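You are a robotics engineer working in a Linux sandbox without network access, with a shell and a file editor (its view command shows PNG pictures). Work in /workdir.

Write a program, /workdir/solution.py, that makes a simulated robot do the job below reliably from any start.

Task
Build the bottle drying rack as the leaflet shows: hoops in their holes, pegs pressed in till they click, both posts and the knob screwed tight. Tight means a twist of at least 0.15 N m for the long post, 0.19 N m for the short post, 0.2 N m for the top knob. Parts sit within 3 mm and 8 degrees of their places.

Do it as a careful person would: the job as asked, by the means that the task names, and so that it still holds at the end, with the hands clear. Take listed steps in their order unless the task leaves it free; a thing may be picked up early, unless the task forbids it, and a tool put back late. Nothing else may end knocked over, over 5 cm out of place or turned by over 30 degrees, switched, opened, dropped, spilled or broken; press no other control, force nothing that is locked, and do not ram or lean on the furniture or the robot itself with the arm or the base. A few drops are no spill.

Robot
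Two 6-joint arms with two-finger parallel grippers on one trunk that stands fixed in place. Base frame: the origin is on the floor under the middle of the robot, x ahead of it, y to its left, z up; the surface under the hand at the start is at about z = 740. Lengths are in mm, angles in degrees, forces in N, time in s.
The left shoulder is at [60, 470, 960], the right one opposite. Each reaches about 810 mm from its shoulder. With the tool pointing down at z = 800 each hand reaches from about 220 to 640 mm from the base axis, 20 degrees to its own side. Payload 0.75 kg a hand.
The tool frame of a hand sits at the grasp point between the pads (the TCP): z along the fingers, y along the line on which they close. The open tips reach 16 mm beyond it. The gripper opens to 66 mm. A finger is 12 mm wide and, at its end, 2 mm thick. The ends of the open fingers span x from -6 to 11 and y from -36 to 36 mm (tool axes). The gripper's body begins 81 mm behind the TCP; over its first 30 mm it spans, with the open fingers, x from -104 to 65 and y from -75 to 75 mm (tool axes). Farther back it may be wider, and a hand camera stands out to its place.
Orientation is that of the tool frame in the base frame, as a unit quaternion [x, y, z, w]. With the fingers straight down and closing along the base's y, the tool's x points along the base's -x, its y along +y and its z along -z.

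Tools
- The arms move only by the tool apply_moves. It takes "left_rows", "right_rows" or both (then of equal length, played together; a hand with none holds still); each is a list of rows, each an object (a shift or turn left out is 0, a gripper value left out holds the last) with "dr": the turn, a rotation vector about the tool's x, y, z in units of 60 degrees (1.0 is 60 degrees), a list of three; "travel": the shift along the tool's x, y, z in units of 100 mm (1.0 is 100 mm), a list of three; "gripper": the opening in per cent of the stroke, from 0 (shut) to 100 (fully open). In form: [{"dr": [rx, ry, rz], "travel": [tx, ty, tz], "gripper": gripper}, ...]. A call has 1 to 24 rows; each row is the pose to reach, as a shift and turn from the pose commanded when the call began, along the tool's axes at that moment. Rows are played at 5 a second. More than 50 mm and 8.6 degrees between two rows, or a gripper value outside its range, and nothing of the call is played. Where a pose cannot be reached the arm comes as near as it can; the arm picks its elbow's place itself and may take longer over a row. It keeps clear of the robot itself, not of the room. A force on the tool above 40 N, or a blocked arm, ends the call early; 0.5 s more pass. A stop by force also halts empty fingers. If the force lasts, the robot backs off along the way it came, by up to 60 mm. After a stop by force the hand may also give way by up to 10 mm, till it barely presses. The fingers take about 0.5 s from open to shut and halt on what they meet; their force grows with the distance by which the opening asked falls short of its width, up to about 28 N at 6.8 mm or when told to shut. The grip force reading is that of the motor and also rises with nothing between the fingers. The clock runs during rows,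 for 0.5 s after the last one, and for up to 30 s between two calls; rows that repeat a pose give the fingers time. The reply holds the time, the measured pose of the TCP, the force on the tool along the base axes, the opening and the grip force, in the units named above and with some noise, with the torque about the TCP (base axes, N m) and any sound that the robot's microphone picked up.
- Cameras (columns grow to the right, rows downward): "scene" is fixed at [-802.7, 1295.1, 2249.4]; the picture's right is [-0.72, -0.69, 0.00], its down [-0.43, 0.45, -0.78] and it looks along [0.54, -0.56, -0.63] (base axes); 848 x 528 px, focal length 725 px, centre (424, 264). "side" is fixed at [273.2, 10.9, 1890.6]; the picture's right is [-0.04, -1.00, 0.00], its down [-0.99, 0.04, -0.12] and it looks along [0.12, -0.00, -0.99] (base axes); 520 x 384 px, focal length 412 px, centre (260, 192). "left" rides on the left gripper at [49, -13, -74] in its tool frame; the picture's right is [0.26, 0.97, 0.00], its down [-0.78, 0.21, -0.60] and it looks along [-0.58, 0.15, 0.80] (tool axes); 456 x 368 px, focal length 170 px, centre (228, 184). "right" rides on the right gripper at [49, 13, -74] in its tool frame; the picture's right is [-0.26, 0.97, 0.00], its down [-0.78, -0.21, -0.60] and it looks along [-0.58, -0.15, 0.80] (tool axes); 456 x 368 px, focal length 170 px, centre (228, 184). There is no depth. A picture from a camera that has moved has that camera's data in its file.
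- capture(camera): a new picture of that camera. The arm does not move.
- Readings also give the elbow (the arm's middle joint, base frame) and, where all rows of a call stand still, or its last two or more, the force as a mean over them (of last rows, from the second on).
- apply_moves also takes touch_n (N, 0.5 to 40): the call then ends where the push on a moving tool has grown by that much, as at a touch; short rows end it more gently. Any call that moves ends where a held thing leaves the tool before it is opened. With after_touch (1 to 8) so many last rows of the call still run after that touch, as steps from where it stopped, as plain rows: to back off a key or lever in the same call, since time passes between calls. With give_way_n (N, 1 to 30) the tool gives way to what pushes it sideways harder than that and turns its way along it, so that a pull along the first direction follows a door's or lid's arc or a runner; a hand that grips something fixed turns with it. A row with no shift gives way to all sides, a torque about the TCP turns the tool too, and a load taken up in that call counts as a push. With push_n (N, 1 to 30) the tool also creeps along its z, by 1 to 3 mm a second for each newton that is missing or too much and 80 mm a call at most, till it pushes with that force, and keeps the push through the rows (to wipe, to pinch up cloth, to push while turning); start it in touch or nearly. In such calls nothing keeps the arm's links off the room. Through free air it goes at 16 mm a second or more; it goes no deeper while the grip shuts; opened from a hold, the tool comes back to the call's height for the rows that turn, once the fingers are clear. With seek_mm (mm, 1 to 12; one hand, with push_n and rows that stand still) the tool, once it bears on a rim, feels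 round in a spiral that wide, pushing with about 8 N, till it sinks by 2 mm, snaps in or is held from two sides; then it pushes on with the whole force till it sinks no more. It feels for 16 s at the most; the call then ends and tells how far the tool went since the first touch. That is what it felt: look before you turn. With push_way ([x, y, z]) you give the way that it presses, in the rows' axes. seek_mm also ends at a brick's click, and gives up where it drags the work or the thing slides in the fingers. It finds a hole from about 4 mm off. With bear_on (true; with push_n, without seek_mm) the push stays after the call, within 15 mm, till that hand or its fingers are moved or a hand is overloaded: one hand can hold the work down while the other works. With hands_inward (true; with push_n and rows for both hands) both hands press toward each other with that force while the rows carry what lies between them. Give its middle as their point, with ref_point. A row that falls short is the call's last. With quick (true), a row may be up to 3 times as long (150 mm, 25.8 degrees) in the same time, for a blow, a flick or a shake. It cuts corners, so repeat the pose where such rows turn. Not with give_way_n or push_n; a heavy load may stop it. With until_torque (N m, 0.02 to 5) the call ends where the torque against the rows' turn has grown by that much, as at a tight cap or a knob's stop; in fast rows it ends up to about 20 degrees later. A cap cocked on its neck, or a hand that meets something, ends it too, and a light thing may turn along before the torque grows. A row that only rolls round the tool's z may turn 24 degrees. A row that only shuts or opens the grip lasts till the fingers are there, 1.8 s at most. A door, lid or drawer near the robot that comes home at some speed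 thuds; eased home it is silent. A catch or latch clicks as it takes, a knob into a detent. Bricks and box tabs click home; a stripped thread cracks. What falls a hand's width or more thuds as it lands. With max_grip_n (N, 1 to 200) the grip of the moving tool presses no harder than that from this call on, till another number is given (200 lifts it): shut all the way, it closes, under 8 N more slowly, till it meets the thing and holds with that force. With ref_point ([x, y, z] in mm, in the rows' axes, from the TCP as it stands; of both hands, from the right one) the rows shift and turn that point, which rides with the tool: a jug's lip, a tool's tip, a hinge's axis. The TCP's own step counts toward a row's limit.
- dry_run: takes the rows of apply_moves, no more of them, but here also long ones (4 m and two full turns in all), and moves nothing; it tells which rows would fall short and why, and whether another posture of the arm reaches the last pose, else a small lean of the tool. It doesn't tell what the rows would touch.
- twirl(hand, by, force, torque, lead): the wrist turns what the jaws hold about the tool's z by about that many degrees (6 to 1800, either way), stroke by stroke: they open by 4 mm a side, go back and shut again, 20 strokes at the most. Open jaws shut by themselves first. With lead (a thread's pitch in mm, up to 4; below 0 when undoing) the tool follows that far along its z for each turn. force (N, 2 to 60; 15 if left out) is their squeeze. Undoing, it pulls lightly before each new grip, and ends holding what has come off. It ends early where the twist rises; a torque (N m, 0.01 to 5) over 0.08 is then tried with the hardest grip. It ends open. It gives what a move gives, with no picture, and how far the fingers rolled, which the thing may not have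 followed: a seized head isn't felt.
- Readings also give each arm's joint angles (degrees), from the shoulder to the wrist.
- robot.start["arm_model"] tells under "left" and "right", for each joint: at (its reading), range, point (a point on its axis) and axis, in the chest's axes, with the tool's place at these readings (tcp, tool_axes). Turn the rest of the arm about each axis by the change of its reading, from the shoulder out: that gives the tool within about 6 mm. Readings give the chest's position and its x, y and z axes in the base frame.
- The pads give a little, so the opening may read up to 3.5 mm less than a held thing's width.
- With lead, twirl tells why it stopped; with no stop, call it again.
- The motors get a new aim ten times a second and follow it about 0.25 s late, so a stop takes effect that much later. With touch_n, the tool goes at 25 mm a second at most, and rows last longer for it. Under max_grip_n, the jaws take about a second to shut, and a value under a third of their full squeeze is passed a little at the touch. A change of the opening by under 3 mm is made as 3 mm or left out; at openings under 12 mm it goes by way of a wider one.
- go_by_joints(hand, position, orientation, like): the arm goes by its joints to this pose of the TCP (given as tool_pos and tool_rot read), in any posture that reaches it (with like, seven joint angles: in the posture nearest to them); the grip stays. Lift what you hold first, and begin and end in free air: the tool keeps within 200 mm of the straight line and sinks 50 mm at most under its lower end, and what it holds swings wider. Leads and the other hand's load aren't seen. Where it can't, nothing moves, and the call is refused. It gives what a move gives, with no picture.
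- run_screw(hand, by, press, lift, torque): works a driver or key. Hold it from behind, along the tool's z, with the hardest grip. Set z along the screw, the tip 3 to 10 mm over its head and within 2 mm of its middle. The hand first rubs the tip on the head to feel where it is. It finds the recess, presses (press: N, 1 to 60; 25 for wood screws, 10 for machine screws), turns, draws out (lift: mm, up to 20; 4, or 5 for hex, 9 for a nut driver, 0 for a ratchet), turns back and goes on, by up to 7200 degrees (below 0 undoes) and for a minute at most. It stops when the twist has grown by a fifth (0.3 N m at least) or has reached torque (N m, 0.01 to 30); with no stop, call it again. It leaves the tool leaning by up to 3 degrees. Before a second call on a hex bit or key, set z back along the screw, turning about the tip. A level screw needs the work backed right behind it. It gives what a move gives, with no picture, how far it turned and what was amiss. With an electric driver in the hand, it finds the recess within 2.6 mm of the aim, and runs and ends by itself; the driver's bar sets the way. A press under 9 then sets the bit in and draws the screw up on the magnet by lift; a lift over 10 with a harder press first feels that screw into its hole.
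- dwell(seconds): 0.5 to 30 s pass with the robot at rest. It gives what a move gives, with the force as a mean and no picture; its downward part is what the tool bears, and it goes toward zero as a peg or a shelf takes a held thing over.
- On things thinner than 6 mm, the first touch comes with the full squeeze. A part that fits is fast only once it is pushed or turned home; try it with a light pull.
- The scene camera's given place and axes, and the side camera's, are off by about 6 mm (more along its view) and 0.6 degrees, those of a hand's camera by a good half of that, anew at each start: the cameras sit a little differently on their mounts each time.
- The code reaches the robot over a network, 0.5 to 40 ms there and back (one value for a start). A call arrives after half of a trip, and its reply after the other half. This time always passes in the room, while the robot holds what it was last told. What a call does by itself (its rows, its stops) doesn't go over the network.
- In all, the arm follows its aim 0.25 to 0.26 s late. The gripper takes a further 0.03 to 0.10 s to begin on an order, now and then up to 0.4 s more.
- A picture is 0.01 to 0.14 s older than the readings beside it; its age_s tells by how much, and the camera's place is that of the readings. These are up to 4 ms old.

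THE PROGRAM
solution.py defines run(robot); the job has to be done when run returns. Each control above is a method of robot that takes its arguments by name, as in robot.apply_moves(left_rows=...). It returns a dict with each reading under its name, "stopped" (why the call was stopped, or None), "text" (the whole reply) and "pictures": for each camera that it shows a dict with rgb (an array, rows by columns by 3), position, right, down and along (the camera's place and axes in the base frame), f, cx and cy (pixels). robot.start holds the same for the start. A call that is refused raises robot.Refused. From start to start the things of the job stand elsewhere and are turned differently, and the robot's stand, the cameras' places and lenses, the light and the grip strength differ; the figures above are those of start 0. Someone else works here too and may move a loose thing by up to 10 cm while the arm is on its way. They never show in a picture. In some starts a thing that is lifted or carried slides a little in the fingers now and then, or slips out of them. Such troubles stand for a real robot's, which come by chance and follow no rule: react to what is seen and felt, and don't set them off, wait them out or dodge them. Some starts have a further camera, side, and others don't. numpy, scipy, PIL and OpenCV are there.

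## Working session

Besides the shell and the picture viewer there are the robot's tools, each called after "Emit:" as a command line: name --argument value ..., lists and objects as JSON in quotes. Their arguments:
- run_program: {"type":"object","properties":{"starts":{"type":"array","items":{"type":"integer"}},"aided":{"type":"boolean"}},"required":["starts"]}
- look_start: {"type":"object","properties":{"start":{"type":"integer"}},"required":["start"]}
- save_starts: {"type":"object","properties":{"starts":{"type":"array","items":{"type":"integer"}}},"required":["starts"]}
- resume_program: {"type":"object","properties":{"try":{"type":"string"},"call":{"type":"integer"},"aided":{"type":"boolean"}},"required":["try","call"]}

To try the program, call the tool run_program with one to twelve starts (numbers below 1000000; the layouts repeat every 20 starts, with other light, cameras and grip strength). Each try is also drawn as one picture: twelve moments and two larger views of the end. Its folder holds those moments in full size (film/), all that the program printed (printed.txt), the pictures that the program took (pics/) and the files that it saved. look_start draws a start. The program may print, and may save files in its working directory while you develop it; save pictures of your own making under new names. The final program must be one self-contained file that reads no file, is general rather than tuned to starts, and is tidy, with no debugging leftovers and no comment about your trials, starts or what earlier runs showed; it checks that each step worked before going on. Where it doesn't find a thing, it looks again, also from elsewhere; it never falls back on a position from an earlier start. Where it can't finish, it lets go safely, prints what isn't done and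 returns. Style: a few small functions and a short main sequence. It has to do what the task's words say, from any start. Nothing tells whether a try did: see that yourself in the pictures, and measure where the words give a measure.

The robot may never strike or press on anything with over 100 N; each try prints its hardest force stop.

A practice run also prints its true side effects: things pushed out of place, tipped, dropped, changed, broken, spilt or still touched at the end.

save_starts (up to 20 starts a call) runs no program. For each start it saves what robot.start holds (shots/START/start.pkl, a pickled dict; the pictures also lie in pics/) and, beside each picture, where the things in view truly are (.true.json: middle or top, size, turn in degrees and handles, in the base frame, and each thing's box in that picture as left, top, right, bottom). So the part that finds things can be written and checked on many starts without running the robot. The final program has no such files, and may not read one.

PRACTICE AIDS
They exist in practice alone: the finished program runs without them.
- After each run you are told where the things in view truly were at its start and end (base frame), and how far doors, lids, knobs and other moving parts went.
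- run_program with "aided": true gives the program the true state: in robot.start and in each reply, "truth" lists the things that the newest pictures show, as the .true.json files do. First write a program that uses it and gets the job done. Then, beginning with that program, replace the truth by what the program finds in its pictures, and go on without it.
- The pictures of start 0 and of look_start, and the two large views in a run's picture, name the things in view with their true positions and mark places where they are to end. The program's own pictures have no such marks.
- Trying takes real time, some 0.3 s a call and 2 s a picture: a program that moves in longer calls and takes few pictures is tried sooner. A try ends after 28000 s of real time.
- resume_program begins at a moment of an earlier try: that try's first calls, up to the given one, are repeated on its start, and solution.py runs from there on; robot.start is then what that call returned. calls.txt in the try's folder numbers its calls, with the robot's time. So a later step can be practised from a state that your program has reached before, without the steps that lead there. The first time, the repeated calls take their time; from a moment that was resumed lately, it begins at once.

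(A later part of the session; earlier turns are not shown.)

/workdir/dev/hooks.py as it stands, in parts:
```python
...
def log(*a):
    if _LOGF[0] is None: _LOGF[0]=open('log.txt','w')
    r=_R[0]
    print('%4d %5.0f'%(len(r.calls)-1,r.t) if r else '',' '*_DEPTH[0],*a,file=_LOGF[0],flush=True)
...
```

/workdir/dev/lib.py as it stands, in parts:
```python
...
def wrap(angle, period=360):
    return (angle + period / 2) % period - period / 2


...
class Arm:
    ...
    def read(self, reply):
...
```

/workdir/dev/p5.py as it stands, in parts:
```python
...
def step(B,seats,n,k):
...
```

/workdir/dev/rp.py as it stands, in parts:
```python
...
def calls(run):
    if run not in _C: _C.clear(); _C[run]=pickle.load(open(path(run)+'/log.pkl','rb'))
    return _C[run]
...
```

```bash
cd /workdir; cat dev/hooks.py; for r in runs/03[2-6]_start*/log.txt; do echo -n "$r "; grep -h "misfit -> ('\(yellow\|blue\)" $r | sed -e "s/.*\[('y'/[('y'/" | tr '\n' ' '; grep "screw_on -> " $r | sed -e "s/.*\[('y'/[('y'/" -e 's/\], \[(\[.*//' | tail -2 | tr '\n' ' '; echo; done 2>/dev/null | cut -c1-190 | grep "034\|036\|035"
```

```text
import pickle, time, traceback, sys
np.set_printoptions(precision=1,suppress=True,linewidth=200)
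_LOGF=[None]; _R=[None]; _DEPTH=[0]
def log(*a):
    if _LOGF[0] is None: _LOGF[0]=open('log.txt','w')
    r=_R[0]
    print('%4d %5.0f'%(len(r.calls)-1,r.t) if r else '',' '*_DEPTH[0],*a,file=_LOGF[0],flush=True)
class Rec:
    """records calls"""
    def __init__(s,robot):
        s._r=robot; s.start=robot.start; s.Refused=robot.Refused; s.calls=[('start',{},robot.start)]; s.truth=robot.start.get('truth'); s.t=0; s.known={}; _R[0]=s
    def __getattr__(s,n):
        def f(**k):
            r=getattr(s._r,n)(**k); s.calls.append((n,k,r)); s.t=r.get('t',s.t)
            if r.get('truth'): s.truth=r['truth']
            h=[l for l in r.get('text','').split('\n') if 'heard' in l]
            h+=[l[-90:] for l in r.get('text','').split('\n') if 'out of reach' in l]
            if h or r.get('stopped'): log('!!',h,r.get('stopped'))
            return r
        return f
    def save(s): pickle.dump(s.calls,open('log.pkl','wb'))
def xyw(pose): return np.r_[pose[:3,3],bearing(pose[:,0]),lean(pose)]
def _spy(name,before=None,after=None,cls=None):
    f=getattr(cls,name) if cls else globals()[name]
    def g(*a,**k):
        t0=time.process_time()
        if before: m=before(*a,**k); m is None or log(name,m)
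        _DEPTH[0]+=1
        try: r=f(*a,**k)
        except Trouble as e:
            _DEPTH[0]-=1
            if not hasattr(e,'told'): e.told=1; log('TROUBLE in',name,e)
            raise
        _DEPTH[0]-=1
        if after:
            m=after(r,*a,**k); dt=time.process_time()-t0
            m is None or log(name,'->',m,'cpu%.0f'%dt if dt>4 else '')
        return r
    g.__name__=name
    if cls: setattr(cls,name,g)
    else: globals()[name]=g
def _tr(name): return [(t['centre'],t['yaw'],t['tilt']) for t in (_R[0].truth or []) if name.split()[-1] in t['name'] and name.split()[0] in t['name']]
def _near(bench,part):
    c=[t for t in _tr(part.name)]
    return min(c,key=lambda t:norm(np.subtract(t[0][:2],part.place[:2]))) if c and part.pose is not None else c
def _st(a): return 'F %s T %.2f open %.1f'%(a.force,a.twist,a.opening)
_fit=fit; _last={'fit':''}
def fit(pictures,scene,loose,*a,**k):
    b={t:t.pose for t in loose}; r=_fit(pictures,scene,loose,*a,**k)
    _last['fit']=' '.join('%s %.2f/%d d%s'%(t.name,*r[t],np.r_[t.pose[:3,3]-b[t][:3,3],norm(to_six(inv(b[t])@t.pose)[3:])]) for t in loose)
    return r
_glance=glance
def glance(*a,**k):
    try: return _glance(*a,**k)
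    finally: log('glance',_last.get('fit'))
_seat={}
def _err(a):
    if not a.held or 'seat' not in _seat: return ''
    return 'foot %s'%((a.pose@inv(a.grasp))[:3,3]-(_seat['bench'].base.pose@_seat['seat'])[:3,3])
def _pk(bench,arm,seat,*a): _seat.update(bench=bench,seat=seat); return arm.held.name
def snap(B):
    T=[B.base,B.leaflet,B.mat,B.insert,*B.parts]
    return dict(poses=[t.pose for t in T],seats=[p.seat for p in B.parts],area=B.area,arms={a.name:(a.offsets,a.mount,a.cast,B.parts.index(a.held) if a.held else None,a.grasp) for a in (B.left,B.right)})
_S={}; _B=[None]
_spy('__init__',lambda b,r:_B.__setitem__(0,b),None,Bench)
_spy('look',lambda a:_S.__setitem__(len(_R[0].calls),snap(_B[0])),None,Arm)
_spy('locate_parts',None,lambda r,b,P:'%s base %s'%([(p.name,None if p.pose is None else xyw(p.pose).round()) for p in b.loose() if p.pose is None or lean(p.pose)>10],xyw(b.base.pose)))
_spy('best_pulls',None,lambda r,b,n:(n,xyw(b.base.pose),overreach(b,flat(b.base.place),flat(b.base.pose[:,0])),len(r)))
_spy('drag',lambda b,a,g,m:(a.name,carry(g,(3,0,12)),np.round(m),'tilt %.0f'%(180-lean(g))),lambda r,b,a,g,m:(xyw(b.base.pose),_last['fit'],_tr('rack base')))
_spy('pick',lambda b,a,p,g:(a.name,p.name,xyw(p.pose),'tilt %.0f'%(180-lean(g)),g[:3,3].round()),lambda r,b,a,p,g:_st(a))
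_spy('grip',lambda a,o:None if o else ('tips',carry(a.pose,[(3,a.opening/2,16),(3,-a.opening/2,16)])[:,2]),None,Arm)
_spy('bring_near',None,lambda r,b,p,*a,**k:(p.name,r) if p.pose is not None and lean(p.pose)>45 or r else None)
_spy('pecks',_pk)
def _crowns():
    b=_tr('rack base')
    return b and [(n[0],wrap(t[1]-b[0][1],90)) for n in('yellow crown','blue crown') for t in _tr(n) if t[0][2]>860]
def _hoops(): return [t[2] for t in _tr('hoop')]
_spy('misfit',None,lambda r,b,p,s,P:(p.name,s[0,3],None if r is None else (to_six(r),'mid %.1f'%carry(r,p.middle)[0]),_last['fit'].split()[-5 if 0 else len(p.name.split())],_hoops() if 'hoop' in p.name else _crowns()))
_spy('pinch',lambda b,h,e:h.seat[0,3])
_spy('let_go',lambda a:(_err(a),_st(a)) if a.held and a.held.seat is not None else None)
_spy('play',None,lambda r,a,P,*x,**k:(_err(a),_st(a)) if a.held and a.held.seat is not None else None,Arm)
_spy('move',None,lambda r,a,S,*x,**k:'step q6 %.0f '%a.joints[5]+_st(a) if len(S)==3 and S[0][5]==5 else None,Arm)
_spy('seen_height',None,lambda r,b,a:'%.1f'%(r-(a.pose@inv(a.grasp))[2,3]))
_spy('is_fast',None,lambda r,b,a:r)
_spy('hunt',None,lambda r,b,p,P:None if r[0]>.66 and lean(r[1])<10 else (p.name,'%.2f'%r[0],r[1] is None or xyw(r[1]).round(),_tr(p.name)))
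_spy('stroke',None,lambda r,b,p:'%.2f'%r)
_spy('push',lambda a,g:_err(a),lambda r,a,g:_err(a)+_st(a),Arm)
_spy('press',None,lambda r,a,g,f:'%g '%f+_err(a)+_st(a),Arm)
_g=[0]
_spy('check_grip',lambda b,a,p:_g.__setitem__(0,a.grasp),lambda r,b,a,p:(_last['fit'],'slid',to_six(_g[0]@inv(a.grasp))[[0,1,2]],'%.0f'%lean(_g[0]@inv(a.grasp))))
_spy('put_down',lambda b,a,p:xyw(p),lambda r,b,a,p:'done')
_spy('roll',None,lambda r,a,ang,*x,**k:'%.0f %s q6 %.0f '%(ang,r,a.joints[5])+_err(a)+_st(a) if k else None,Arm)
_spy('travel'); _spy('plan',None,lambda r,*a:'none' if r is None else None)
_spy('recover',lambda b,n:n,lambda r,b,n:'ok')
_spy('screw_on',lambda b,p:p.name,lambda r,b,p:(_B[0].right.look() and _tr(p.name),_crowns(),_tr('rack base')))
for _n in ('set_hoop','press_peg','set_crown','start_thread','survey','count_parts','straighten_hoops'): _spy(_n,None,lambda r,*a:'ok')
_run=run
def run(robot):
    robot=Rec(robot)
    try: _run(robot); log('END')
    except Exception: log(traceback.format_exc()); print('CRASH')
    finally: robot.save(); pickle.dump(_S,open('snaps.pkl','wb'))
_sup=[]
_spy('support',None,lambda r,*a:_sup.append(round(r[0])))
_spy('other_way_round',lambda *a:_sup.clear(),lambda r,b,p,P,d:(p.name,d,r,list(_sup)))
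runs/034_start310/log.txt [('y', 2.0)])  [('y', 0.0), ('b', 2.0)])  [('y', 0.0) [('y', -1.0), ('b', 0.0) 
runs/034_start311/log.txt [('y', 2.0)])  [('y', 0.0), ('b', 2.0)])  [('y', 0.0) [('y', 0.0), ('b', 2.0) 
runs/034_start312/log.txt [('y', 2.0)])  [('y', 0.0), ('b', 2.0)])  [('y', 0.0) [('y', 0.0), ('b', 1.0) 
runs/034_start313/log.txt [('y', 3.0)])  [('y', 2.0), ('b', 2.0)])  [('y', 2.0) [('y', 1.0), ('b', 1.0) 
runs/034_start314/log.txt [('y', 2.0)])  [('y', 1.0), ('b', 2.0)])  [('y', 1.0) [('y', 0.0), ('b', 1.0) 
runs/034_start315/log.txt [('y', 2.0)])  [('y', 0.0), ('b', 1.0)])  [('y', 0.0) [('y', 1.0), ('b', 2.0) 
runs/034_start316/log.txt [('y', 2.0)])  [('y', 1.0), ('b', 2.0)])  [('y', 1.0) [('y', 1.0), ('b', 2.0) 
runs/034_start317/log.txt [('y', 2.0)])  [('y', 2.0), ('b', 2.0)])  [('y', 2.0) [('y', 1.0), ('b', 0.0) 
runs/034_start318/log.txt [('y', 2.0)])  [('y', 1.0), ('b', 1.0)])  [('y', 1.0) [('y', 2.0), ('b', 1.0) 
runs/034_start319/log.txt [('y', 1.0)])  [('y', 0.0), ('b', 1.0)])  [('y', 0.0) [('y', -1.0), ('b', 0.0) 
runs/035_start320/log.txt [('y', 1.0)])  [('y', 2.0), ('b', 2.0)])  [('y', 2.0) [('y', 1.0), ('b', 2.0) 
runs/035_start321/log.txt  607  1061  screw_on -> ([([408.0, -70.0, 817.0], -49.0, 0)], [ 
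runs/035_start322/log.txt [('y', 2.0)])  [('y', 2.0), ('b', 3.0)])  [('y', 2.0) [('y', 1.0), ('b', 2.0) 
runs/035_start325/log.txt [('y', 4.0)])  [('y', 3.0), ('b', 2.0)])  [('y', 3.0) [('y', 3.0), ('b', 1.0) 
runs/035_start327/log.txt [('y', 1.0)])  [('y', 1.0), ('b', 2.0)])  [('y', 1.0) [('y', 1.0), ('b', -1.0) 
runs/035_start328/log.txt [('y', 1.0)])  [('y', 0.0), ('b', 1.0)])  [('y', 0.0) [('y', 0.0), ('b', 1.0) 
runs/035_start332/log.txt [('y', 2.0)])  [('y', 2.0), ('b', 2.0)])  [('y', 2.0) [('y', 1.0), ('b', -6.0) 
runs/035_start334/log.txt [('y', 2.0)])  [('y', 1.0), ('b', 2.0)])  [('y', 1.0) [('y', 1.0), ('b', 1.0) 
runs/036_start340/log.txt [('y', 1.0)])  [('y', 0.0), ('b', 3.0)])  [('y', 0.0) [('y', 0.0), ('b', 1.0) 
runs/036_start341/log.txt [('y', 2.0)])  [('y', 2.0), ('b', 3.0)])  [('y', 2.0) [('y', 2.0), ('b', 1.0) 
runs/036_start342/log.txt [('y', 2.0)])  [('y', 1.0), ('b', 2.0)])  [('y', 1.0) [('y', 1.0), ('b', -1.0) 
runs/036_start343/log.txt [('y', 2.0)])  [('y', 2.0), ('b', 3.0)])  [('y', 2.0) [('y', 2.0), ('b', 3.0) 
runs/036_start344/log.txt [('y', 2.0)])  [('y', 1.0), ('b', 2.0)])  [('y', 1.0) [('y', 1.0), ('b', 1.0) 
runs/036_start345/log.txt [('y', 2.0)])  [('y', 0.0), ('b', 2.0)])  [('y', 0.0) [('y', -1.0), ('b', 0.0) 
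runs/036_start346/log.txt [('y', 3.0)])  [('y', 1.0), ('b', 2.0)])  [('y', 1.0) [('y', 6.0), ('b', 7.0) 
runs/036_start347/log.txt [('y', 2.0)])  [('y', 1.0), ('b', 2.0)])  [('y', 1.0) [('y', 0.0), ('b', 1.0) 
runs/036_start348/log.txt [('y', 2.0)])  [('y', 1.0), ('b', 2.0)])  [('y', 1.0) [('y', 0.0), ('b', 1.0) 
runs/036_start349/log.txt [('y', 2.0)])  [('y', 2.0), ('b', 3.0)])  [('y', 2.0) [('y', 2.0), ('b', 0.0) 
```

```bash
cd /workdir/dev; cat > x20.py <<'E'
from rp import *
import sys
run=sys.argv[1]; C=calls(run)
for i,(n,k,r) in enumerate(C):
    if i>int(sys.argv[2]) and r.get('truth'):
        T={t['name']:t for t in r['truth']}
        if 'rack base' in T:
            b=T['rack base']['yaw']
            print(i,n,b,[(m[:7],int(wrap(T[m]['yaw']-b)),T[m]['centre'][2]) for m in ('long post','yellow crown','short post','blue crown','top knob') if m in T and T[m]['centre'][2]>800])
E
python3 x20.py 036_start346 370 | cut -c1-200; awk '$1>=627 && $1<=655' ../runs/036_start346/log.txt | cut -c1-120; sed -n 628,656p ../runs/036_start346/calls.txt | cut -c1-150
```

```text
371 apply_moves -124.0 [('long po', 55, 819.0)]
372 apply_moves -124.0 [('long po', 55, 818.0)]
373 apply_moves -124.0 [('long po', 55, 818.0)]
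374 apply_moves -124.0 [('long po', 55, 818.0)]
375 apply_moves -124.0 [('long po', 55, 818.0)]
376 capture -124.0 [('long po', 55, 818.0)]
377 apply_moves -124.0 [('long po', 55, 818.0)]
378 apply_moves -124.0 [('long po', 55, 818.0)]
379 apply_moves -124.0 [('long po', 55, 818.0)]
380 apply_moves -125.0 [('long po', 147, 817.0)]
381 apply_moves -125.0 [('long po', 145, 817.0)]
382 apply_moves -125.0 [('long po', 140, 817.0)]
383 apply_moves -125.0 [('long po', 138, 817.0)]
384 apply_moves -125.0 [('long po', 138, 817.0)]
385 apply_moves -125.0 [('long po', 138, 817.0)]
386 apply_moves -125.0 [('long po', 138, 817.0)]
387 apply_moves -125.0 [('long po', 138, 817.0)]
388 capture -125.0 [('long po', 138, 817.0)]
389 apply_moves -125.0 [('long po', 138, 817.0)]
390 capture -125.0 [('long po', 138, 817.0)]
391 apply_moves -125.0 [('long po', 138, 817.0)]
392 apply_moves -125.0 [('long po', 138, 817.0)]
393 apply_moves -125.0 [('long po', 138, 817.0)]
394 apply_moves -125.0 [('long po', 138, 817.0)]
395 apply_moves -125.0 [('long po', 138, 817.0)]
396 apply_moves -125.0 [('long po', 138, 817.0)]
397 capture -125.0 [('long po', 138, 817.0)]
398 apply_moves -125.0 [('long po', 138, 817.0)]
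399 capture -125.0 [('long po', 138, 817.0)]
400 apply_moves -125.0 [('long po', 138, 817.0)]
401 capture -125.0 [('long po', 138, 817.0)]
402 apply_moves -125.0 [('long po', 138, 817.0)]
403 capture -125.0 [('long po', 138, 817.0)]
404 apply_moves -125.0 [('long po', 138, 817.0)]
405 capture -125.0 [('long po', 138, 817.0)]
406 apply_moves -125.0 [('long po', 138, 817.0)]
407 capture -125.0 [('long po', 138, 817.0)]
408 apply_moves -125.0 [('long po', 138, 817.0)]
409 apply_moves -125.0 [('long po', 138, 817.0)]
410 apply_moves -125.0 [('long po', 138, 817.0)]
411 capture -125.0 [('long po', 138, 817.0)]
412 apply_moves -125.0 [('long po', 138, 817.0)]
413 capture -125.0 [('long po', 138, 817.0)]
414 apply_moves -125.0 [('long po', 138, 817.0)]
415 capture -125.0 [('long po', 138, 817.0)]
416 apply_moves -125.0 [('long po', 138, 817.0)]
417 capture -125.0 [('long po', 138, 817.0)]
418 apply_moves -125.0 [('long po', 138, 817.0)]
419 capture -125.0 [('long po', 138, 817.0)]
420 apply_moves -125.0 [('long po', 138, 817.0)]
421 capture -125.0 [('long po', 138, 817.0)]
422 apply_moves -125.0 [('long po', 138, 817.0)]
423 apply_moves -125.0 [('long po', 138, 817.0)]
424 capture -125.0 [('long po', 138, 817.0)]
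425 apply_moves -125.0 [('long po', 138, 817.0)]
426 capture -125.0 [('long po', 138, 817.0)]
427 apply_moves -125.0 [('long po', 138, 817.0)]
428 apply_moves -125.0 [('long po', 138, 817.0)]
429 apply_moves -125.0 [('long po', 138, 817.0)]
430 apply_moves -125.0 [('long po', 138, 817.0), ('yellow ', 3, 912.0)]
431 capture -125.0 [('long po', 138, 817.0), ('yellow ', 3, 912.0)]
432 apply_moves -125.0 [('long po', 138, 817.0), ('yellow ', 2, 900.0)]
433 capture -125.0 [('long po', 138, 817.0), ('yellow ', 2, 900.0)]
434 apply_moves -125.0 [('long po', 138, 817.0), ('yellow ', 2, 895.0)]
435 apply_moves -125.0 [('long po', 138, 817.0), ('yellow ', 2, 888.0)]
436 apply_moves -125.0 [('long po', 138, 817.0), ('yellow ', 3, 882.0)]
437 apply_moves -125.0 [('long po', 138, 817.0), ('yellow ', 2, 868.0)]
438 apply_moves -125.0 [('long po', 138, 817.0), ('yellow ', 2, 868.0)]
439 apply_moves -125.0 [('long po', 138, 817.0), ('yellow ', 3, 868.0)]
440 apply_moves -125.0 [('long po', 138, 817.0), ('yellow ', 3, 868.0)]
441 capture -125.0 [('long po', 138, 817.0), ('yellow ', 3, 868.0)]
442 apply_moves -125.0 [('long po', 138, 817.0), ('yellow ', 3, 868.0)]
443 capture -125.0 [('long po', 138, 817.0), ('yellow ', 3, 868.0)]
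444 apply_moves -125.0 [('long po', 138, 817.0), ('yellow ', 3, 868.0)]
445 capture -125.0 [('long po', 138, 817.0), ('yellow ', 3, 868.0)]
446 apply_moves -125.0 [('long po', 138, 817.0), ('yellow ', 3, 868.0)]
447 apply_moves -125.0 [('long po', 138, 817.0), ('yellow ', 3, 868.0)]
448 apply_moves -125.0 [('long po', 138, 817.0), ('yellow ', 3, 868.0)]
449 apply_moves -125.0 [('long po', 138, 817.0), ('yellow ', 3, 868.0)]
450 apply_moves -125.0 [('long po', 138, 817.0), ('yellow ', 3, 868.0), ('short p', 35, 810.0)]
451 apply_moves -125.0 [('long po', 138, 817.0), ('yellow ', 3, 868.0), ('short p', 144, 936.0)]
452 apply_moves -125.0 [('long po', 138, 817.0), ('yellow ', 3, 868.0), ('short p', 150, 937.0)]
453 capture -125.0 [('long po', 138, 817.0), ('yellow ', 3, 868.0), ('short p', 150, 937.0)]
454 apply_moves -125.0 [('long po', 138, 817.0), ('yellow ', 3, 868.0), ('short p', 150, 922.0)]
455 capture -125.0 [('long po', 138, 817.0), ('yellow ', 3, 868.0), ('short p', 150, 922.0)]
456 apply_moves -125.0 [('long po', 138, 817.0), ('yellow ', 3, 868.0), ('short p', 150, 917.0)]
457 apply_moves -125.0 [('long po', 138, 817.0), ('yellow ', 3, 868.0), ('short p', 150, 919.0)]
458 apply_moves -125.0 [('long po', 138, 817.0), ('yellow ', 2, 868.0), ('short p', 150, 912.0)]
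459 apply_moves -125.0 [('long po', 138, 817.0), ('yellow ', 2, 868.0), ('short p', 150, 912.0)]
460 apply_moves -125.0 [('long po', 137, 817.0), ('yellow ', 2, 868.0), ('short p', -28, 911.0)]
461 apply_moves -125.0 [('long po', 137, 817.0), ('yellow ', 2, 868.0), ('short p', -75, 910.0)]
462 apply_moves -125.0 [('long po', 137, 817.0), ('yellow ', 2, 868.0), ('short p', -75, 910.0)]
463 capture -125.0 [('long po', 137, 817.0), ('yellow ', 2, 868.0), ('short p', -75, 910.0)]
464 apply_moves -125.0 [('long po', 137, 819.0), ('yellow ', 2, 870.0), ('short p', -75, 912.0)]
465 capture -125.0 [('long po', 137, 819.0), ('yellow ', 2, 870.0), ('short p', -75, 912.0)]
466 apply_moves -125.0 [('long po', 137, 817.0), ('yellow ', 2, 868.0), ('short p', -75, 910.0)]
467 apply_moves -125.0 [('long po', 137, 817.0), ('yellow ', 2, 868.0), ('short p', -75, 910.0)]
468 apply_moves -125.0 [('long po', 137, 817.0), ('yellow ', 2, 868.0), ('short p', -75, 910.0)]
469 apply_moves -125.0 [('long po', 137, 817.0), ('yellow ', 2, 868.0), ('short p', -75, 910.0)]
470 apply_moves -125.0 [('long po', 137, 817.0), ('yellow ', 2, 868.0), ('short p', -75, 910.0)]
471 apply_moves -125.0 [('long po', 137, 817.0), ('yellow ', 2, 868.0), ('short p', -75, 910.0)]
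472 capture -125.0 [('long po', 137, 817.0), ('yellow ', 2, 868.0), ('short p', -75, 910.0)]
473 apply_moves -125.0 [('long po', 137, 817.0), ('yellow ', 2, 868.0), ('short p', -75, 910.0)]
474 apply_moves -125.0 [('long po', 137, 817.0), ('yellow ', 2, 868.0), ('short p', -75, 910.0)]
475 apply_moves -125.0 [('long po', 137, 817.0), ('yellow ', 2, 868.0), ('short p', -75, 910.0)]
476 apply_moves -125.0 [('long po', 137, 817.0), ('yellow ', 2, 868.0), ('short p', -4, 909.0)]
477 apply_moves -125.0 [('long po', 137, 817.0), ('yellow ', 2, 868.0), ('short p', -4, 909.0)]
478 apply_moves -125.0 [('long po', 137, 817.0), ('yellow ', 2, 868.0), ('short p', -4, 909.0)]
479 apply_moves -125.0 [('long po', 137, 817.0), ('yellow ', 2, 868.0), ('short p', -4, 909.0)]
480 apply_moves -125.0 [('long po', 137, 817.0), ('yellow ', 2, 868.0), ('short p', -4, 909.0)]
481 apply_moves -125.0 [('long po', 137, 817.0), ('yellow ', 2, 868.0), ('short p', -4, 909.0)]
482 capture -125.0 [('long po', 137, 817.0), ('yellow ', 2, 868.0), ('short p', -4, 909.0)]
483 apply_moves -125.0 [('long po', 137, 817.0), ('yellow ', 2, 868.0), ('short p', -4, 909.0)]
484 apply_moves -125.0 [('long po', 137, 817.0), ('yellow ', 2, 868.0), ('short p', -4, 909.0)]
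485 apply_moves -125.0 [('long po', 138, 817.0), ('yellow ', 2, 868.0), ('short p', -4, 909.0)]
486 apply_moves -125.0 [('long po', 137, 817.0), ('yellow ', 2, 868.0), ('short p', 67, 907.0)]
487 apply_moves -125.0 [('long po', 137, 817.0), ('yellow ', 2, 868.0), ('short p', 66, 907.0)]
488 apply_moves -125.0 [('long po', 137, 817.0), ('yellow ', 2, 868.0), ('short p', 66, 907.0)]
489 apply_moves -125.0 [('long po', 137, 817.0), ('yellow ', 2, 868.0), ('short p', 66, 907.0)]
490 apply_moves -125.0 [('long po', 137, 817.0), ('yellow ', 2, 868.0), ('short p', 66, 907.0)]
491 apply_moves -125.0 [('long po', 137, 817.0), ('yellow ', 2, 868.0), ('short p', 66, 907.0)]
492 capture -125.0 [('long po', 137, 817.0), ('yellow ', 2, 868.0), ('short p', 66, 907.0)]
493 apply_moves -125.0 [('long po', 137, 817.0), ('yellow ', 2, 868.0), ('short p', 66, 907.0)]
494 apply_moves -125.0 [('long po', 137, 817.0), ('yellow ', 2, 868.0), ('short p', 66, 907.0)]
495 apply_moves -125.0 [('long po', 137, 817.0), ('yellow ', 2, 868.0), ('short p', 67, 907.0)]
496 apply_moves -125.0 [('long po', 137, 817.0), ('yellow ', 2, 868.0), ('short p', 138, 906.0)]
497 apply_moves -125.0 [('long po', 137, 817.0), ('yellow ', 2, 868.0), ('short p', 137, 906.0)]
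498 apply_moves -125.0 [('long po', 137, 817.0), ('yellow ', 2, 868.0), ('short p', 137, 906.0)]
499 apply_moves -125.0 [('long po', 137, 817.0), ('yellow ', 2, 868.0), ('short p', 136, 906.0)]
500 apply_moves -125.0 [('long po', 137, 817.0), ('yellow ', 2, 868.0), ('short p', 136, 906.0)]
501 apply_moves -125.0 [('long po', 137, 817.0), ('yellow ', 2, 868.0), ('short p', 136, 906.0)]
502 apply_moves -125.0 [('long po', 137, 817.0), ('yellow ', 1, 868.0), ('short p', 136, 906.0)]
503 apply_moves -125.0 [('long po', 137, 817.0), ('yellow ', 1, 868.0), ('short p', 136, 906.0)]
504 apply_moves -125.0 [('long po', 137, 817.0), ('yellow ', 1, 868.0), ('short p', 136, 906.0)]
505 apply_moves -125.0 [('long po', 137, 817.0), ('yellow ', 1, 868.0), ('short p', 136, 906.0)]
506 apply_moves -125.0 [('long po', 137, 817.0), ('yellow ', 1, 868.0), ('short p', 136, 906.0)]
507 apply_moves -125.0 [('long po', 137, 817.0), ('yellow ', 1, 868.0), ('short p', 136, 906.0)]
508 apply_moves -125.0 [('long po', 137, 817.0), ('yellow ', 1, 868.0), ('short p', 136, 906.0)]
509 capture -125.0 [('long po', 137, 817.0), ('yellow ', 1, 868.0), ('short p', 136, 906.0)]
510 apply_moves -125.0 [('long po', 137, 817.0), ('yellow ', 1, 868.0), ('short p', 136, 906.0)]
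511 apply_moves -125.0 [('long po', 137, 817.0), ('yellow ', 1, 868.0), ('short p', 136, 906.0)]
512 apply_moves -125.0 [('long po', 137, 817.0), ('yellow ', 1, 868.0), ('short p', 136, 906.0)]
513 apply_moves -125.0 [('long po', 150, 817.0), ('yellow ', 14, 868.0), ('short p', 149, 906.0)]
514 apply_moves -125.0 [('long po', 148, 817.0), ('yellow ', 12, 868.0), ('short p', 146, 906.0)]
515 apply_moves -125.0 [('long po', 144, 817.0), ('yellow ', 8, 868.0), ('short p', 142, 906.0)]
516 apply_moves -125.0 [('long po', 141, 817.0), ('yellow ', 4, 868.0), ('short p', 138, 906.0)]
517 apply_moves -125.0 [('long po', 137, 817.0), ('yellow ', 1, 868.0), ('short p', 135, 906.0)]
518 apply_moves -125.0 [('long po', 137, 817.0), ('yellow ', 1, 868.0), ('short p', 135, 906.0)]
519 apply_moves -125.0 [('long po', 137, 817.0), ('yellow ', 1, 868.0), ('short p', 134, 906.0)]
520 apply_moves -125.0 [('long po', 137, 817.0), ('yellow ', 1, 868.0), ('short p', 134, 906.0)]
521 apply_moves -125.0 [('long po', 137, 817.0), ('yellow ', 1, 868.0), ('short p', 134, 906.0)]
522 apply_moves -125.0 [('long po', 137, 817.0), ('yellow ', 1, 868.0), ('short p', 134, 906.0)]
523 apply_moves -125.0 [('long po', 137, 817.0), ('yellow ', 1, 868.0), ('short p', 134, 906.0)]
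524 apply_moves -125.0 [('long po', 137, 817.0), ('yellow ', 1, 868.0), ('short p', 134, 906.0)]
525 apply_moves -125.0 [('long po', 137, 817.0), ('yellow ', 1, 868.0), ('short p', 134, 906.0)]
526 capture -125.0 [('long po', 137, 817.0), ('yellow ', 1, 868.0), ('short p', 134, 906.0)]
527 apply_moves -125.0 [('long po', 137, 817.0), ('yellow ', 1, 868.0), ('short p', 134, 906.0)]
528 apply_moves -125.0 [('long po', 137, 817.0), ('yellow ', 1, 868.0), ('short p', 134, 906.0)]
529 capture -125.0 [('long po', 137, 817.0), ('yellow ', 1, 868.0), ('short p', 134, 906.0)]
530 apply_moves -125.0 [('long po', 137, 817.0), ('yellow ', 1, 868.0), ('short p', 134, 906.0)]
531 capture -125.0 [('long po', 137, 817.0), ('yellow ', 1, 868.0), ('short p', 134, 906.0)]
532 apply_moves -125.0 [('long po', 137, 817.0), ('yellow ', 1, 868.0), ('short p', 134, 906.0)]
533 apply_moves -125.0 [('long po', 137, 817.0), ('yellow ', 1, 868.0), ('short p', 134, 906.0)]
534 apply_moves -125.0 [('long po', 137, 817.0), ('yellow ', 1, 868.0), ('short p', 134, 906.0)]
535 apply_moves -125.0 [('long po', 137, 817.0), ('yellow ', 1, 868.0), ('short p', 134, 906.0), ('blue cr', 92, 980.0)]
536 capture -125.0 [('long po', 137, 817.0), ('yellow ', 1, 868.0), ('short p', 134, 906.0), ('blue cr', 92, 980.0)]
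537 apply_moves -125.0 [('long po', 137, 817.0), ('yellow ', 1, 868.0), ('short p', 134, 906.0), ('blue cr', 92, 968.0)]
538 capture -125.0 [('long po', 137, 817.0), ('yellow ', 1, 868.0), ('short p', 134, 906.0), ('blue cr', 92, 968.0)]
539 apply_moves -125.0 [('long po', 137, 817.0), ('yellow ', 1, 868.0), ('short p', 134, 906.0), ('blue cr', 92, 966.0)]
540 apply_moves -125.0 [('long po', 137, 817.0), ('yellow ', 1, 868.0), ('short p', 134, 906.0), ('blue cr', 92, 960.0)]
541 apply_moves -125.0 [('long po', 137, 817.0), ('yellow ', 1, 868.0), ('short p', 134, 906.0), ('blue cr', 92, 955.0)]
542 apply_moves -125.0 [('long po', 137, 817.0), ('yellow ', 1, 868.0), ('short p', 134, 906.0), ('blue cr', 92, 938.0)]
543 apply_moves -125.0 [('long po', 137, 817.0), ('yellow ', 1, 868.0), ('short p', 134, 906.0), ('blue cr', 92, 938.0)]
544 apply_moves -125.0 [('long po', 137, 817.0), ('yellow ', 1, 868.0), ('short p', 134, 906.0), ('blue cr', 92, 937.0)]
545 apply_moves -125.0 [('long po', 137, 817.0), ('yellow ', 1, 868.0), ('short p', 134, 906.0), ('blue cr', 92, 937.0)]
546 capture -125.0 [('long po', 137, 817.0), ('yellow ', 1, 868.0), ('short p', 134, 906.0), ('blue cr', 92, 937.0)]
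547 apply_moves -125.0 [('long po', 137, 817.0), ('yellow ', 1, 868.0), ('short p', 134, 906.0), ('blue cr', 92, 937.0)]
548 apply_moves -125.0 [('long po', 137, 817.0), ('yellow ', 1, 868.0), ('short p', 134, 906.0), ('blue cr', 92, 937.0)]
549 capture -125.0 [('long po', 137, 817.0), ('yellow ', 1, 868.0), ('short p', 134, 906.0), ('blue cr', 92, 937.0)]
550 apply_moves -125.0 [('long po', 137, 817.0), ('yellow ', 1, 868.0), ('short p', 134, 906.0), ('blue cr', 92, 937.0)]
551 capture -125.0 [('long po', 137, 817.0), ('yellow ', 1, 868.0), ('short p', 134, 906.0), ('blue cr', 92, 937.0)]
552 apply_moves -125.0 [('long po', 137, 817.0), ('yellow ', 1, 868.0), ('short p', 134, 906.0), ('blue cr', 92, 937.0)]
553 apply_moves -125.0 [('long po', 137, 817.0), ('yellow ', 1, 868.0), ('short p', 134, 906.0), ('blue cr', 92, 937.0)]
554 apply_moves -125.0 [('long po', 137, 817.0), ('yellow ', 1, 868.0), ('short p', 134, 906.0), ('blue cr', 92, 937.0)]
555 apply_moves -125.0 [('long po', 137, 817.0), ('yellow ', 1, 868.0), ('short p', 134, 906.0), ('blue cr', 92, 937.0), ('top kno', 112, 1008.0)]
556 apply_moves -125.0 [('long po', 137, 817.0), ('yellow ', 1, 868.0), ('short p', 134, 906.0), ('blue cr', 92, 937.0), ('top kno', 151, 985.0)]
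< truncated lines 187-203 >
...06.0), ('blue cr', 93, 937.0), ('top kno', -76, 959.0)]
574 apply_moves -125.0 [('long po', 137, 817.0), ('yellow ', 1, 868.0), ('short p', 135, 906.0), ('blue cr', 93, 937.0), ('top kno', -76, 959.0)]
575 apply_moves -125.0 [('long po', 137, 817.0), ('yellow ', 1, 868.0), ('short p', 135, 906.0), ('blue cr', 93, 937.0), ('top kno', -76, 959.0)]
576 capture -125.0 [('long po', 137, 817.0), ('yellow ', 1, 868.0), ('short p', 135, 906.0), ('blue cr', 93, 937.0), ('top kno', -76, 959.0)]
577 apply_moves -125.0 [('long po', 137, 817.0), ('yellow ', 1, 868.0), ('short p', 135, 906.0), ('blue cr', 93, 937.0), ('top kno', -76, 959.0)]
578 apply_moves -125.0 [('long po', 137, 817.0), ('yellow ', 1, 868.0), ('short p', 135, 906.0), ('blue cr', 93, 937.0), ('top kno', -76, 959.0)]
579 apply_moves -125.0 [('long po', 137, 817.0), ('yellow ', 1, 868.0), ('short p', 135, 906.0), ('blue cr', 93, 937.0), ('top kno', -76, 959.0)]
580 apply_moves -125.0 [('long po', 137, 817.0), ('yellow ', 1, 868.0), ('short p', 135, 906.0), ('blue cr', 93, 937.0), ('top kno', -76, 959.0)]
581 apply_moves -125.0 [('long po', 137, 817.0), ('yellow ', 0, 868.0), ('short p', 134, 906.0), ('blue cr', 92, 937.0), ('top kno', -5, 958.0)]
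582 apply_moves -125.0 [('long po', 137, 817.0), ('yellow ', 0, 868.0), ('short p', 134, 906.0), ('blue cr', 92, 937.0), ('top kno', -5, 958.0)]
583 apply_moves -125.0 [('long po', 137, 817.0), ('yellow ', 0, 868.0), ('short p', 134, 906.0), ('blue cr', 92, 937.0), ('top kno', -5, 958.0)]
584 apply_moves -125.0 [('long po', 137, 817.0), ('yellow ', 0, 868.0), ('short p', 134, 906.0), ('blue cr', 92, 937.0), ('top kno', -5, 958.0)]
585 apply_moves -125.0 [('long po', 137, 817.0), ('yellow ', 0, 868.0), ('short p', 134, 906.0), ('blue cr', 92, 937.0), ('top kno', -5, 958.0)]
586 apply_moves -125.0 [('long po', 137, 817.0), ('yellow ', 0, 868.0), ('short p', 134, 906.0), ('blue cr', 92, 937.0), ('top kno', -5, 958.0)]
587 capture -125.0 [('long po', 137, 817.0), ('yellow ', 0, 868.0), ('short p', 134, 906.0), ('blue cr', 92, 937.0), ('top kno', -5, 958.0)]
588 apply_moves -125.0 [('long po', 137, 817.0), ('yellow ', 0, 868.0), ('short p', 134, 906.0), ('blue cr', 92, 937.0), ('top kno', -5, 958.0)]
589 apply_moves -125.0 [('long po', 137, 817.0), ('yellow ', 0, 868.0), ('short p', 134, 906.0), ('blue cr', 92, 937.0), ('top kno', -5, 958.0)]
590 apply_moves -125.0 [('long po', 137, 817.0), ('yellow ', 0, 868.0), ('short p', 134, 906.0), ('blue cr', 92, 937.0), ('top kno', -5, 958.0)]
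591 apply_moves -125.0 [('long po', 137, 817.0), ('yellow ', 0, 868.0), ('short p', 134, 906.0), ('blue cr', 92, 937.0), ('top kno', 66, 956.0)]
592 apply_moves -125.0 [('long po', 137, 817.0), ('yellow ', 0, 868.0), ('short p', 134, 906.0), ('blue cr', 92, 937.0), ('top kno', 66, 956.0)]
593 apply_moves -125.0 [('long po', 137, 817.0), ('yellow ', 0, 868.0), ('short p', 134, 906.0), ('blue cr', 92, 937.0), ('top kno', 66, 956.0)]
594 apply_moves -125.0 [('long po', 137, 817.0), ('yellow ', 0, 868.0), ('short p', 134, 906.0), ('blue cr', 92, 937.0), ('top kno', 66, 956.0)]
595 apply_moves -125.0 [('long po', 137, 817.0), ('yellow ', 0, 868.0), ('short p', 134, 906.0), ('blue cr', 92, 937.0), ('top kno', 66, 956.0)]
596 apply_moves -125.0 [('long po', 137, 817.0), ('yellow ', 0, 868.0), ('short p', 134, 906.0), ('blue cr', 92, 937.0), ('top kno', 66, 956.0)]
597 capture -125.0 [('long po', 137, 817.0), ('yellow ', 0, 868.0), ('short p', 134, 906.0), ('blue cr', 92, 937.0), ('top kno', 66, 956.0)]
598 apply_moves -125.0 [('long po', 137, 817.0), ('yellow ', 0, 868.0), ('short p', 134, 906.0), ('blue cr', 92, 937.0), ('top kno', 66, 956.0)]
599 apply_moves -125.0 [('long po', 137, 817.0), ('yellow ', 0, 868.0), ('short p', 134, 906.0), ('blue cr', 92, 937.0), ('top kno', 66, 956.0)]
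600 apply_moves -125.0 [('long po', 137, 817.0), ('yellow ', 0, 868.0), ('short p', 134, 906.0), ('blue cr', 92, 937.0), ('top kno', 66, 956.0)]
601 apply_moves -125.0 [('long po', 137, 817.0), ('yellow ', 0, 868.0), ('short p', 134, 906.0), ('blue cr', 92, 937.0), ('top kno', 136, 954.0)]
602 apply_moves -125.0 [('long po', 137, 817.0), ('yellow ', 0, 868.0), ('short p', 134, 906.0), ('blue cr', 92, 937.0), ('top kno', 136, 954.0)]
603 apply_moves -125.0 [('long po', 137, 817.0), ('yellow ', 0, 868.0), ('short p', 134, 906.0), ('blue cr', 92, 937.0), ('top kno', 136, 954.0)]
604 apply_moves -125.0 [('long po', 137, 817.0), ('yellow ', 0, 868.0), ('short p', 134, 906.0), ('blue cr', 92, 937.0), ('top kno', 136, 954.0)]
605 apply_moves -125.0 [('long po', 137, 817.0), ('yellow ', 0, 868.0), ('short p', 134, 906.0), ('blue cr', 92, 937.0), ('top kno', 136, 954.0)]
606 apply_moves -125.0 [('long po', 137, 817.0), ('yellow ', 0, 868.0), ('short p', 134, 906.0), ('blue cr', 92, 937.0), ('top kno', 136, 954.0)]
607 capture -125.0 [('long po', 137, 817.0), ('yellow ', 0, 868.0), ('short p', 134, 906.0), ('blue cr', 92, 937.0), ('top kno', 136, 954.0)]
608 apply_moves -125.0 [('long po', 137, 817.0), ('yellow ', 0, 868.0), ('short p', 134, 906.0), ('blue cr', 92, 937.0), ('top kno', 136, 954.0)]
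609 apply_moves -125.0 [('long po', 137, 817.0), ('yellow ', 0, 868.0), ('short p', 134, 906.0), ('blue cr', 92, 937.0), ('top kno', 136, 954.0)]
610 apply_moves -125.0 [('long po', 137, 817.0), ('yellow ', 0, 868.0), ('short p', 134, 906.0), ('blue cr', 92, 937.0), ('top kno', 136, 954.0)]
611 apply_moves -125.0 [('long po', 137, 817.0), ('yellow ', 0, 868.0), ('short p', 134, 906.0), ('blue cr', 92, 937.0), ('top kno', -152, 953.0)]
612 apply_moves -125.0 [('long po', 137, 817.0), ('yellow ', 0, 868.0), ('short p', 134, 906.0), ('blue cr', 92, 937.0), ('top kno', -153, 953.0)]
613 apply_moves -125.0 [('long po', 137, 817.0), ('yellow ', 0, 868.0), ('short p', 134, 906.0), ('blue cr', 92, 937.0), ('top kno', -153, 953.0)]
614 apply_moves -125.0 [('long po', 137, 817.0), ('yellow ', 0, 868.0), ('short p', 134, 906.0), ('blue cr', 92, 937.0), ('top kno', -153, 953.0)]
615 apply_moves -125.0 [('long po', 137, 817.0), ('yellow ', 0, 868.0), ('short p', 134, 906.0), ('blue cr', 92, 937.0), ('top kno', -153, 953.0)]
616 apply_moves -125.0 [('long po', 137, 817.0), ('yellow ', 0, 868.0), ('short p', 134, 906.0), ('blue cr', 92, 937.0), ('top kno', -153, 953.0)]
617 capture -125.0 [('long po', 137, 817.0), ('yellow ', 0, 868.0), ('short p', 134, 906.0), ('blue cr', 92, 937.0), ('top kno', -153, 953.0)]
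618 apply_moves -125.0 [('long po', 137, 817.0), ('yellow ', 0, 868.0), ('short p', 134, 906.0), ('blue cr', 92, 937.0), ('top kno', -153, 953.0)]
619 apply_moves -125.0 [('long po', 137, 817.0), ('yellow ', 0, 868.0), ('short p', 134, 906.0), ('blue cr', 92, 937.0), ('top kno', -153, 953.0)]
620 apply_moves -125.0 [('long po', 137, 817.0), ('yellow ', 0, 868.0), ('short p', 134, 906.0), ('blue cr', 92, 937.0), ('top kno', -152, 953.0)]
621 apply_moves -126.0 [('long po', 138, 817.0), ('yellow ', 1, 868.0), ('short p', 135, 906.0), ('blue cr', 93, 937.0), ('top kno', -81, 951.0)]
622 apply_moves -126.0 [('long po', 138, 817.0), ('yellow ', 1, 868.0), ('short p', 135, 906.0), ('blue cr', 93, 937.0), ('top kno', -81, 951.0)]
623 apply_moves -126.0 [('long po', 138, 817.0), ('yellow ', 1, 868.0), ('short p', 135, 906.0), ('blue cr', 93, 937.0), ('top kno', -81, 951.0)]
624 apply_moves -126.0 [('long po', 138, 817.0), ('yellow ', 1, 868.0), ('short p', 135, 906.0), ('blue cr', 93, 937.0), ('top kno', -81, 951.0)]
625 apply_moves -126.0 [('long po', 138, 817.0), ('yellow ', 1, 868.0), ('short p', 135, 906.0), ('blue cr', 93, 937.0), ('top kno', -81, 951.0)]
626 apply_moves -126.0 [('long po', 138, 817.0), ('yellow ', 1, 868.0), ('short p', 135, 906.0), ('blue cr', 93, 937.0), ('top kno', -81, 951.0)]
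627 capture -126.0 [('long po', 138, 817.0), ('yellow ', 1, 868.0), ('short p', 135, 906.0), ('blue cr', 93, 937.0), ('top kno', -81, 951.0)]
628 apply_moves -126.0 [('long po', 138, 817.0), ('yellow ', 1, 868.0), ('short p', 135, 906.0), ('blue cr', 93, 937.0), ('top kno', -81, 951.0)]
629 apply_moves -126.0 [('long po', 138, 817.0), ('yellow ', 1, 868.0), ('short p', 135, 906.0), ('blue cr', 93, 937.0), ('top kno', -81, 951.0)]
630 apply_moves -126.0 [('long po', 138, 817.0), ('yellow ', 1, 868.0), ('short p', 135, 906.0), ('blue cr', 93, 937.0), ('top kno', -80, 951.0)]
631 apply_moves -126.0 [('long po', 143, 817.0), ('yellow ', 7, 868.0), ('short p', 140, 906.0), ('blue cr', 98, 937.0), ('top kno', -129, 951.0)]
632 apply_moves -126.0 [('long po', 141, 817.0), ('yellow ', 4, 868.0), ('short p', 138, 906.0), ('blue cr', 96, 937.0), ('top kno', -132, 951.0)]
633 apply_moves -126.0 [('long po', 137, 817.0), ('yellow ', 1, 868.0), ('short p', 135, 906.0), ('blue cr', 93, 937.0), ('top kno', -135, 951.0)]
634 apply_moves -126.0 [('long po', 137, 817.0), ('yellow ', 1, 868.0), ('short p', 134, 906.0), ('blue cr', 92, 937.0), ('top kno', -135, 951.0)]
635 apply_moves -126.0 [('long po', 137, 817.0), ('yellow ', 1, 868.0), ('short p', 134, 906.0), ('blue cr', 92, 937.0), ('top kno', -135, 951.0)]
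636 apply_moves -126.0 [('long po', 137, 817.0), ('yellow ', 1, 868.0), ('short p', 134, 906.0), ('blue cr', 92, 937.0), ('top kno', -135, 951.0)]
637 apply_moves -126.0 [('long po', 137, 817.0), ('yellow ', 1, 868.0), ('short p', 134, 906.0), ('blue cr', 92, 937.0), ('top kno', -136, 951.0)]
638 apply_moves -126.0 [('long po', 137, 817.0), ('yellow ', 1, 868.0), ('short p', 134, 906.0), ('blue cr', 92, 937.0), ('top kno', -136, 951.0)]
639 apply_moves -126.0 [('long po', 137, 817.0), ('yellow ', 1, 868.0), ('short p', 134, 906.0), ('blue cr', 92, 937.0), ('top kno', -136, 951.0)]
640 apply_moves -126.0 [('long po', 137, 817.0), ('yellow ', 1, 868.0), ('short p', 134, 906.0), ('blue cr', 92, 937.0), ('top kno', -136, 951.0)]
641 apply_moves -126.0 [('long po', 137, 817.0), ('yellow ', 1, 868.0), ('short p', 134, 906.0), ('blue cr', 92, 937.0), ('top kno', -136, 951.0)]
642 apply_moves -126.0 [('long po', 137, 817.0), ('yellow ', 1, 868.0), ('short p', 134, 906.0), ('blue cr', 92, 937.0), ('top kno', -136, 951.0)]
643 apply_moves -126.0 [('long po', 137, 817.0), ('yellow ', 1, 868.0), ('short p', 134, 906.0), ('blue cr', 92, 937.0), ('top kno', -136, 951.0)]
644 apply_moves -126.0 [('long po', 137, 817.0), ('yellow ', 1, 868.0), ('short p', 134, 906.0), ('blue cr', 92, 937.0), ('top kno', -136, 951.0)]
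645 capture -126.0 [('long po', 137, 817.0), ('yellow ', 1, 868.0), ('short p', 134, 906.0), ('blue cr', 92, 937.0), ('top kno', -136, 951.0)]
646 apply_moves -126.0 [('long po', 137, 817.0), ('yellow ', 1, 868.0), ('short p', 134, 906.0), ('blue cr', 92, 937.0), ('top kno', -136, 951.0)]
647 apply_moves -126.0 [('long po', 137, 817.0), ('yellow ', 1, 868.0), ('short p', 134, 906.0), ('blue cr', 92, 937.0), ('top kno', -136, 951.0)]
648 apply_moves -126.0 [('long po', 137, 817.0), ('yellow ', 1, 868.0), ('short p', 134, 906.0), ('blue cr', 92, 937.0), ('top kno', -136, 951.0)]
649 apply_moves -127.0 [('long po', 143, 817.0), ('yellow ', 6, 868.0), ('short p', 140, 906.0), ('blue cr', 98, 937.0), ('top kno', -130, 951.0)]
650 apply_moves -127.0 [('long po', 143, 817.0), ('yellow ', 6, 868.0), ('short p', 139, 906.0), ('blue cr', 97, 937.0), ('top kno', -131, 951.0)]
651 apply_moves -127.0 [('long po', 143, 817.0), ('yellow ', 6, 868.0), ('short p', 139, 906.0), ('blue cr', 97, 937.0), ('top kno', -130, 951.0)]
652 apply_moves -127.0 [('long po', 143, 817.0), ('yellow ', 6, 868.0), ('short p', 139, 906.0), ('blue cr', 97, 937.0), ('top kno', -130, 951.0)]
653 apply_moves -127.0 [('long po', 143, 817.0), ('yellow ', 6, 868.0), ('short p', 139, 906.0), ('blue cr', 97, 937.0), ('top kno', -130, 951.0)]
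654 apply_moves -127.0 [('long po', 143, 817.0), ('yellow ', 6, 868.0), ('short p', 139, 906.0), ('blue cr', 97, 937.0), ('top kno', -130, 951.0)]
655 capture -127.0 [('long po', 143, 817.0), ('yellow ', 6, 868.0), ('short p', 139, 906.0), ('blue cr', 97, 937.0), ('top kno', -130, 951.0)]
656 apply_moves -127.0 [('long po', 143, 817.0), ('yellow ', 6, 868.0), ('short p', 139, 906.0), ('blue cr', 97, 937.0), ('top kno', -130, 951.0)]
657 capture -127.0 [('long po', 143, 817.0), ('yellow ', 6, 868.0), ('short p', 139, 906.0), ('blue cr', 97, 937.0), ('top kno', -130, 951.0)]
658 apply_moves -127.0 [('long po', 143, 817.0), ('yellow ', 6, 868.0), ('short p', 139, 906.0), ('blue cr', 97, 937.0), ('top kno', -130, 951.0)]
659 capture -127.0 [('long po', 143, 817.0), ('yellow ', 6, 868.0), ('short p', 139, 906.0), ('blue cr', 97, 937.0), ('top kno', -130, 951.0)]
660 apply_moves -127.0 [('long po', 143, 817.0), ('yellow ', 6, 868.0), ('short p', 139, 906.0), ('blue cr', 97, 937.0), ('top kno', -130, 951.0)]
 627  1054    glance rack base 0.75/457 d[ 0.3 -0.4  0.   0.1]
 629  1058    grip ('tips', array([951.5, 951.7]))
 631  1061      !! [] stopped in row 5 (right hand): the torque grew by the amount asked; the commanded pose is now the 
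 631  1061    roll -> 290 True q6 -97 F [ 0.3 -0.4 -0.8] T -0.30 open 30.6 
 632  1062    move -> step q6 -94 F [1.4 1.  3.3] T 0.30 open 30.4 
 633  1063    move -> step q6 -89 F [ 0.  -1.4 -2. ] T 0.38 open 30.4 
 634  1064    move -> step q6 -84 F [ 2.1 -1.7  1.5] T 0.42 open 30.7 
 635  1066    move -> step q6 -79 F [ 0.3 -1.8 -2.3] T 0.36 open 31.0 
 636  1067    move -> step q6 -74 F [-0.6 -2.9 -0.1] T 0.13 open 30.7 
 637  1068    move -> step q6 -69 F [ 0.6 -2.2  4.3] T 0.32 open 30.5 
 638  1069    move -> step q6 -64 F [-0.1 -3.8  5. ] T 0.29 open 30.1 
 639  1070    move -> step q6 -59 F [-2.1 -5.7  2.7] T 0.27 open 29.5 
 643  1075   stroke -> 0.22 
 645  1077    glance rack base 0.72/451 d[-0.4 -0.1  0.   0.1]
 647  1081    grip ('tips', array([950.7, 950.8]))
 649  1083      !! [] stopped in row 2 (right hand): the torque grew by the amount asked; the commanded pose is now the 
 649  1083    roll -> 290 True q6 -151 F [ 1.1  1.9 -2.3] T -0.27 open 29.0 
 650  1085    move -> step q6 -149 F [2.8 0.9 0.3] T 0.32 open 28.2 
 654  1091   stroke -> 0.25 
 655  1091  screw_on -> ([([383.0, -124.0, 951.0], 103.0, 0)], [('y', 6.0), ('b', 7.0)], [([414.0, -16.0, 755.0], -127.0
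628 1056.3 s apply_moves
629 1058.5 s apply_moves
630 1059.8 s apply_moves
631 1061.2 s apply_moves
632 1062.3 s apply_moves
633 1063.4 s apply_moves
634 1064.5 s apply_moves
635 1065.7 s apply_moves
636 1066.8 s apply_moves
637 1067.9 s apply_moves
638 1069.0 s apply_moves
639 1070.2 s apply_moves
640 1071.1 s apply_moves
641 1072.2 s apply_moves
642 1074.2 s apply_moves
643 1075.4 s apply_moves
644 1077.1 s apply_moves
645 1077.1 s capture
646 1079.1 s apply_moves
647 1081.3 s apply_moves
648 1082.6 s apply_moves
649 1083.4 s apply_moves
650 1084.6 s apply_moves
651 1085.5 s apply_moves
652 1086.8 s apply_moves
653 1088.8 s apply_moves
654 1090.7 s apply_moves
655 1090.7 s capture
656 1094.0 s apply_moves
```

```bash
cd /workdir; python3 - <<'E'
import glob,re,numpy as np
fr={};sl=[]
for f in glob.glob('runs/0[23]*_start*/log.txt'):
    t=open(f).read()
    v=[float(x) for x in re.findall(r'roll -> 290 False.*? T (-?[\d.]+)',t)]
    if v: fr[f]=v
    for blk in re.findall(r'(?:.*move -> step.*\n)+',t):
        T=[float(x) for x in re.findall(r' T (-?[\d.]+)',blk)]; sl+=T[2:]
a=np.concatenate(list(fr.values())); print(len(a),np.percentile(a,[1,10,50,90,97,99,99.7,100]))
m=np.array([np.mean(v) for v in fr.values() if len(v)>5]); print(np.percentile(m,[0,10,50,90,100]))
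print(len(sl),np.percentile(sl,[1,3,10,25,50,75,90,99]))
E
grep -n "limit\|\.roll(" src/*.py
```

```text
790 [0.01   0.03   0.06   0.09   0.1033 0.1111 0.12   0.23  ]
[0.043      0.05222222 0.06333333 0.07185556 0.07888889]
1463 [0.14   0.19   0.24   0.28   0.32   0.38   0.44   0.5738]
src/30_vision.py:116:    sides = np.roll(pixels, -1, 0) - pixels
src/30_vision.py:123:    start, end = points[side], np.roll(points, -1, 0)[side]
src/40_arm.py:85:    def move(self, steps, gripper=None, **limit):
src/40_arm.py:86:        """Plays steps (shift and turn from the commanded pose). Returns whether the limit ended them."""
src/40_arm.py:90:        stopped = self.call("apply_moves", **{self.name + "_rows": rows}, **limit)["stopped"]
src/40_arm.py:94:            if not limit:
src/40_arm.py:155:    def roll(self, angle, pace=23.0, **limit):
src/40_arm.py:157:        return self.move(steps, **limit)
src/60_handling.py:86:        lengths = np.minimum(norm(places - np.roll(places, 1, 0), axis=1), 5)
src/65_base.py:64:                          for a, b in zip(corners, np.roll(corners, 1))])
src/65_base.py:65:    table = np.array([np.min([np.roll(space, (-round(at.imag), -round(at.real)), (0, 1)) for at in rim * facing], 0)
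src/70_steps.py:241:    arm.roll(-WRIST)
src/70_steps.py:248:    if arm.roll(2 * WRIST - 10, until_torque=0.15):
src/70_steps.py:255:    arm.roll(-arm.joints[5])
```

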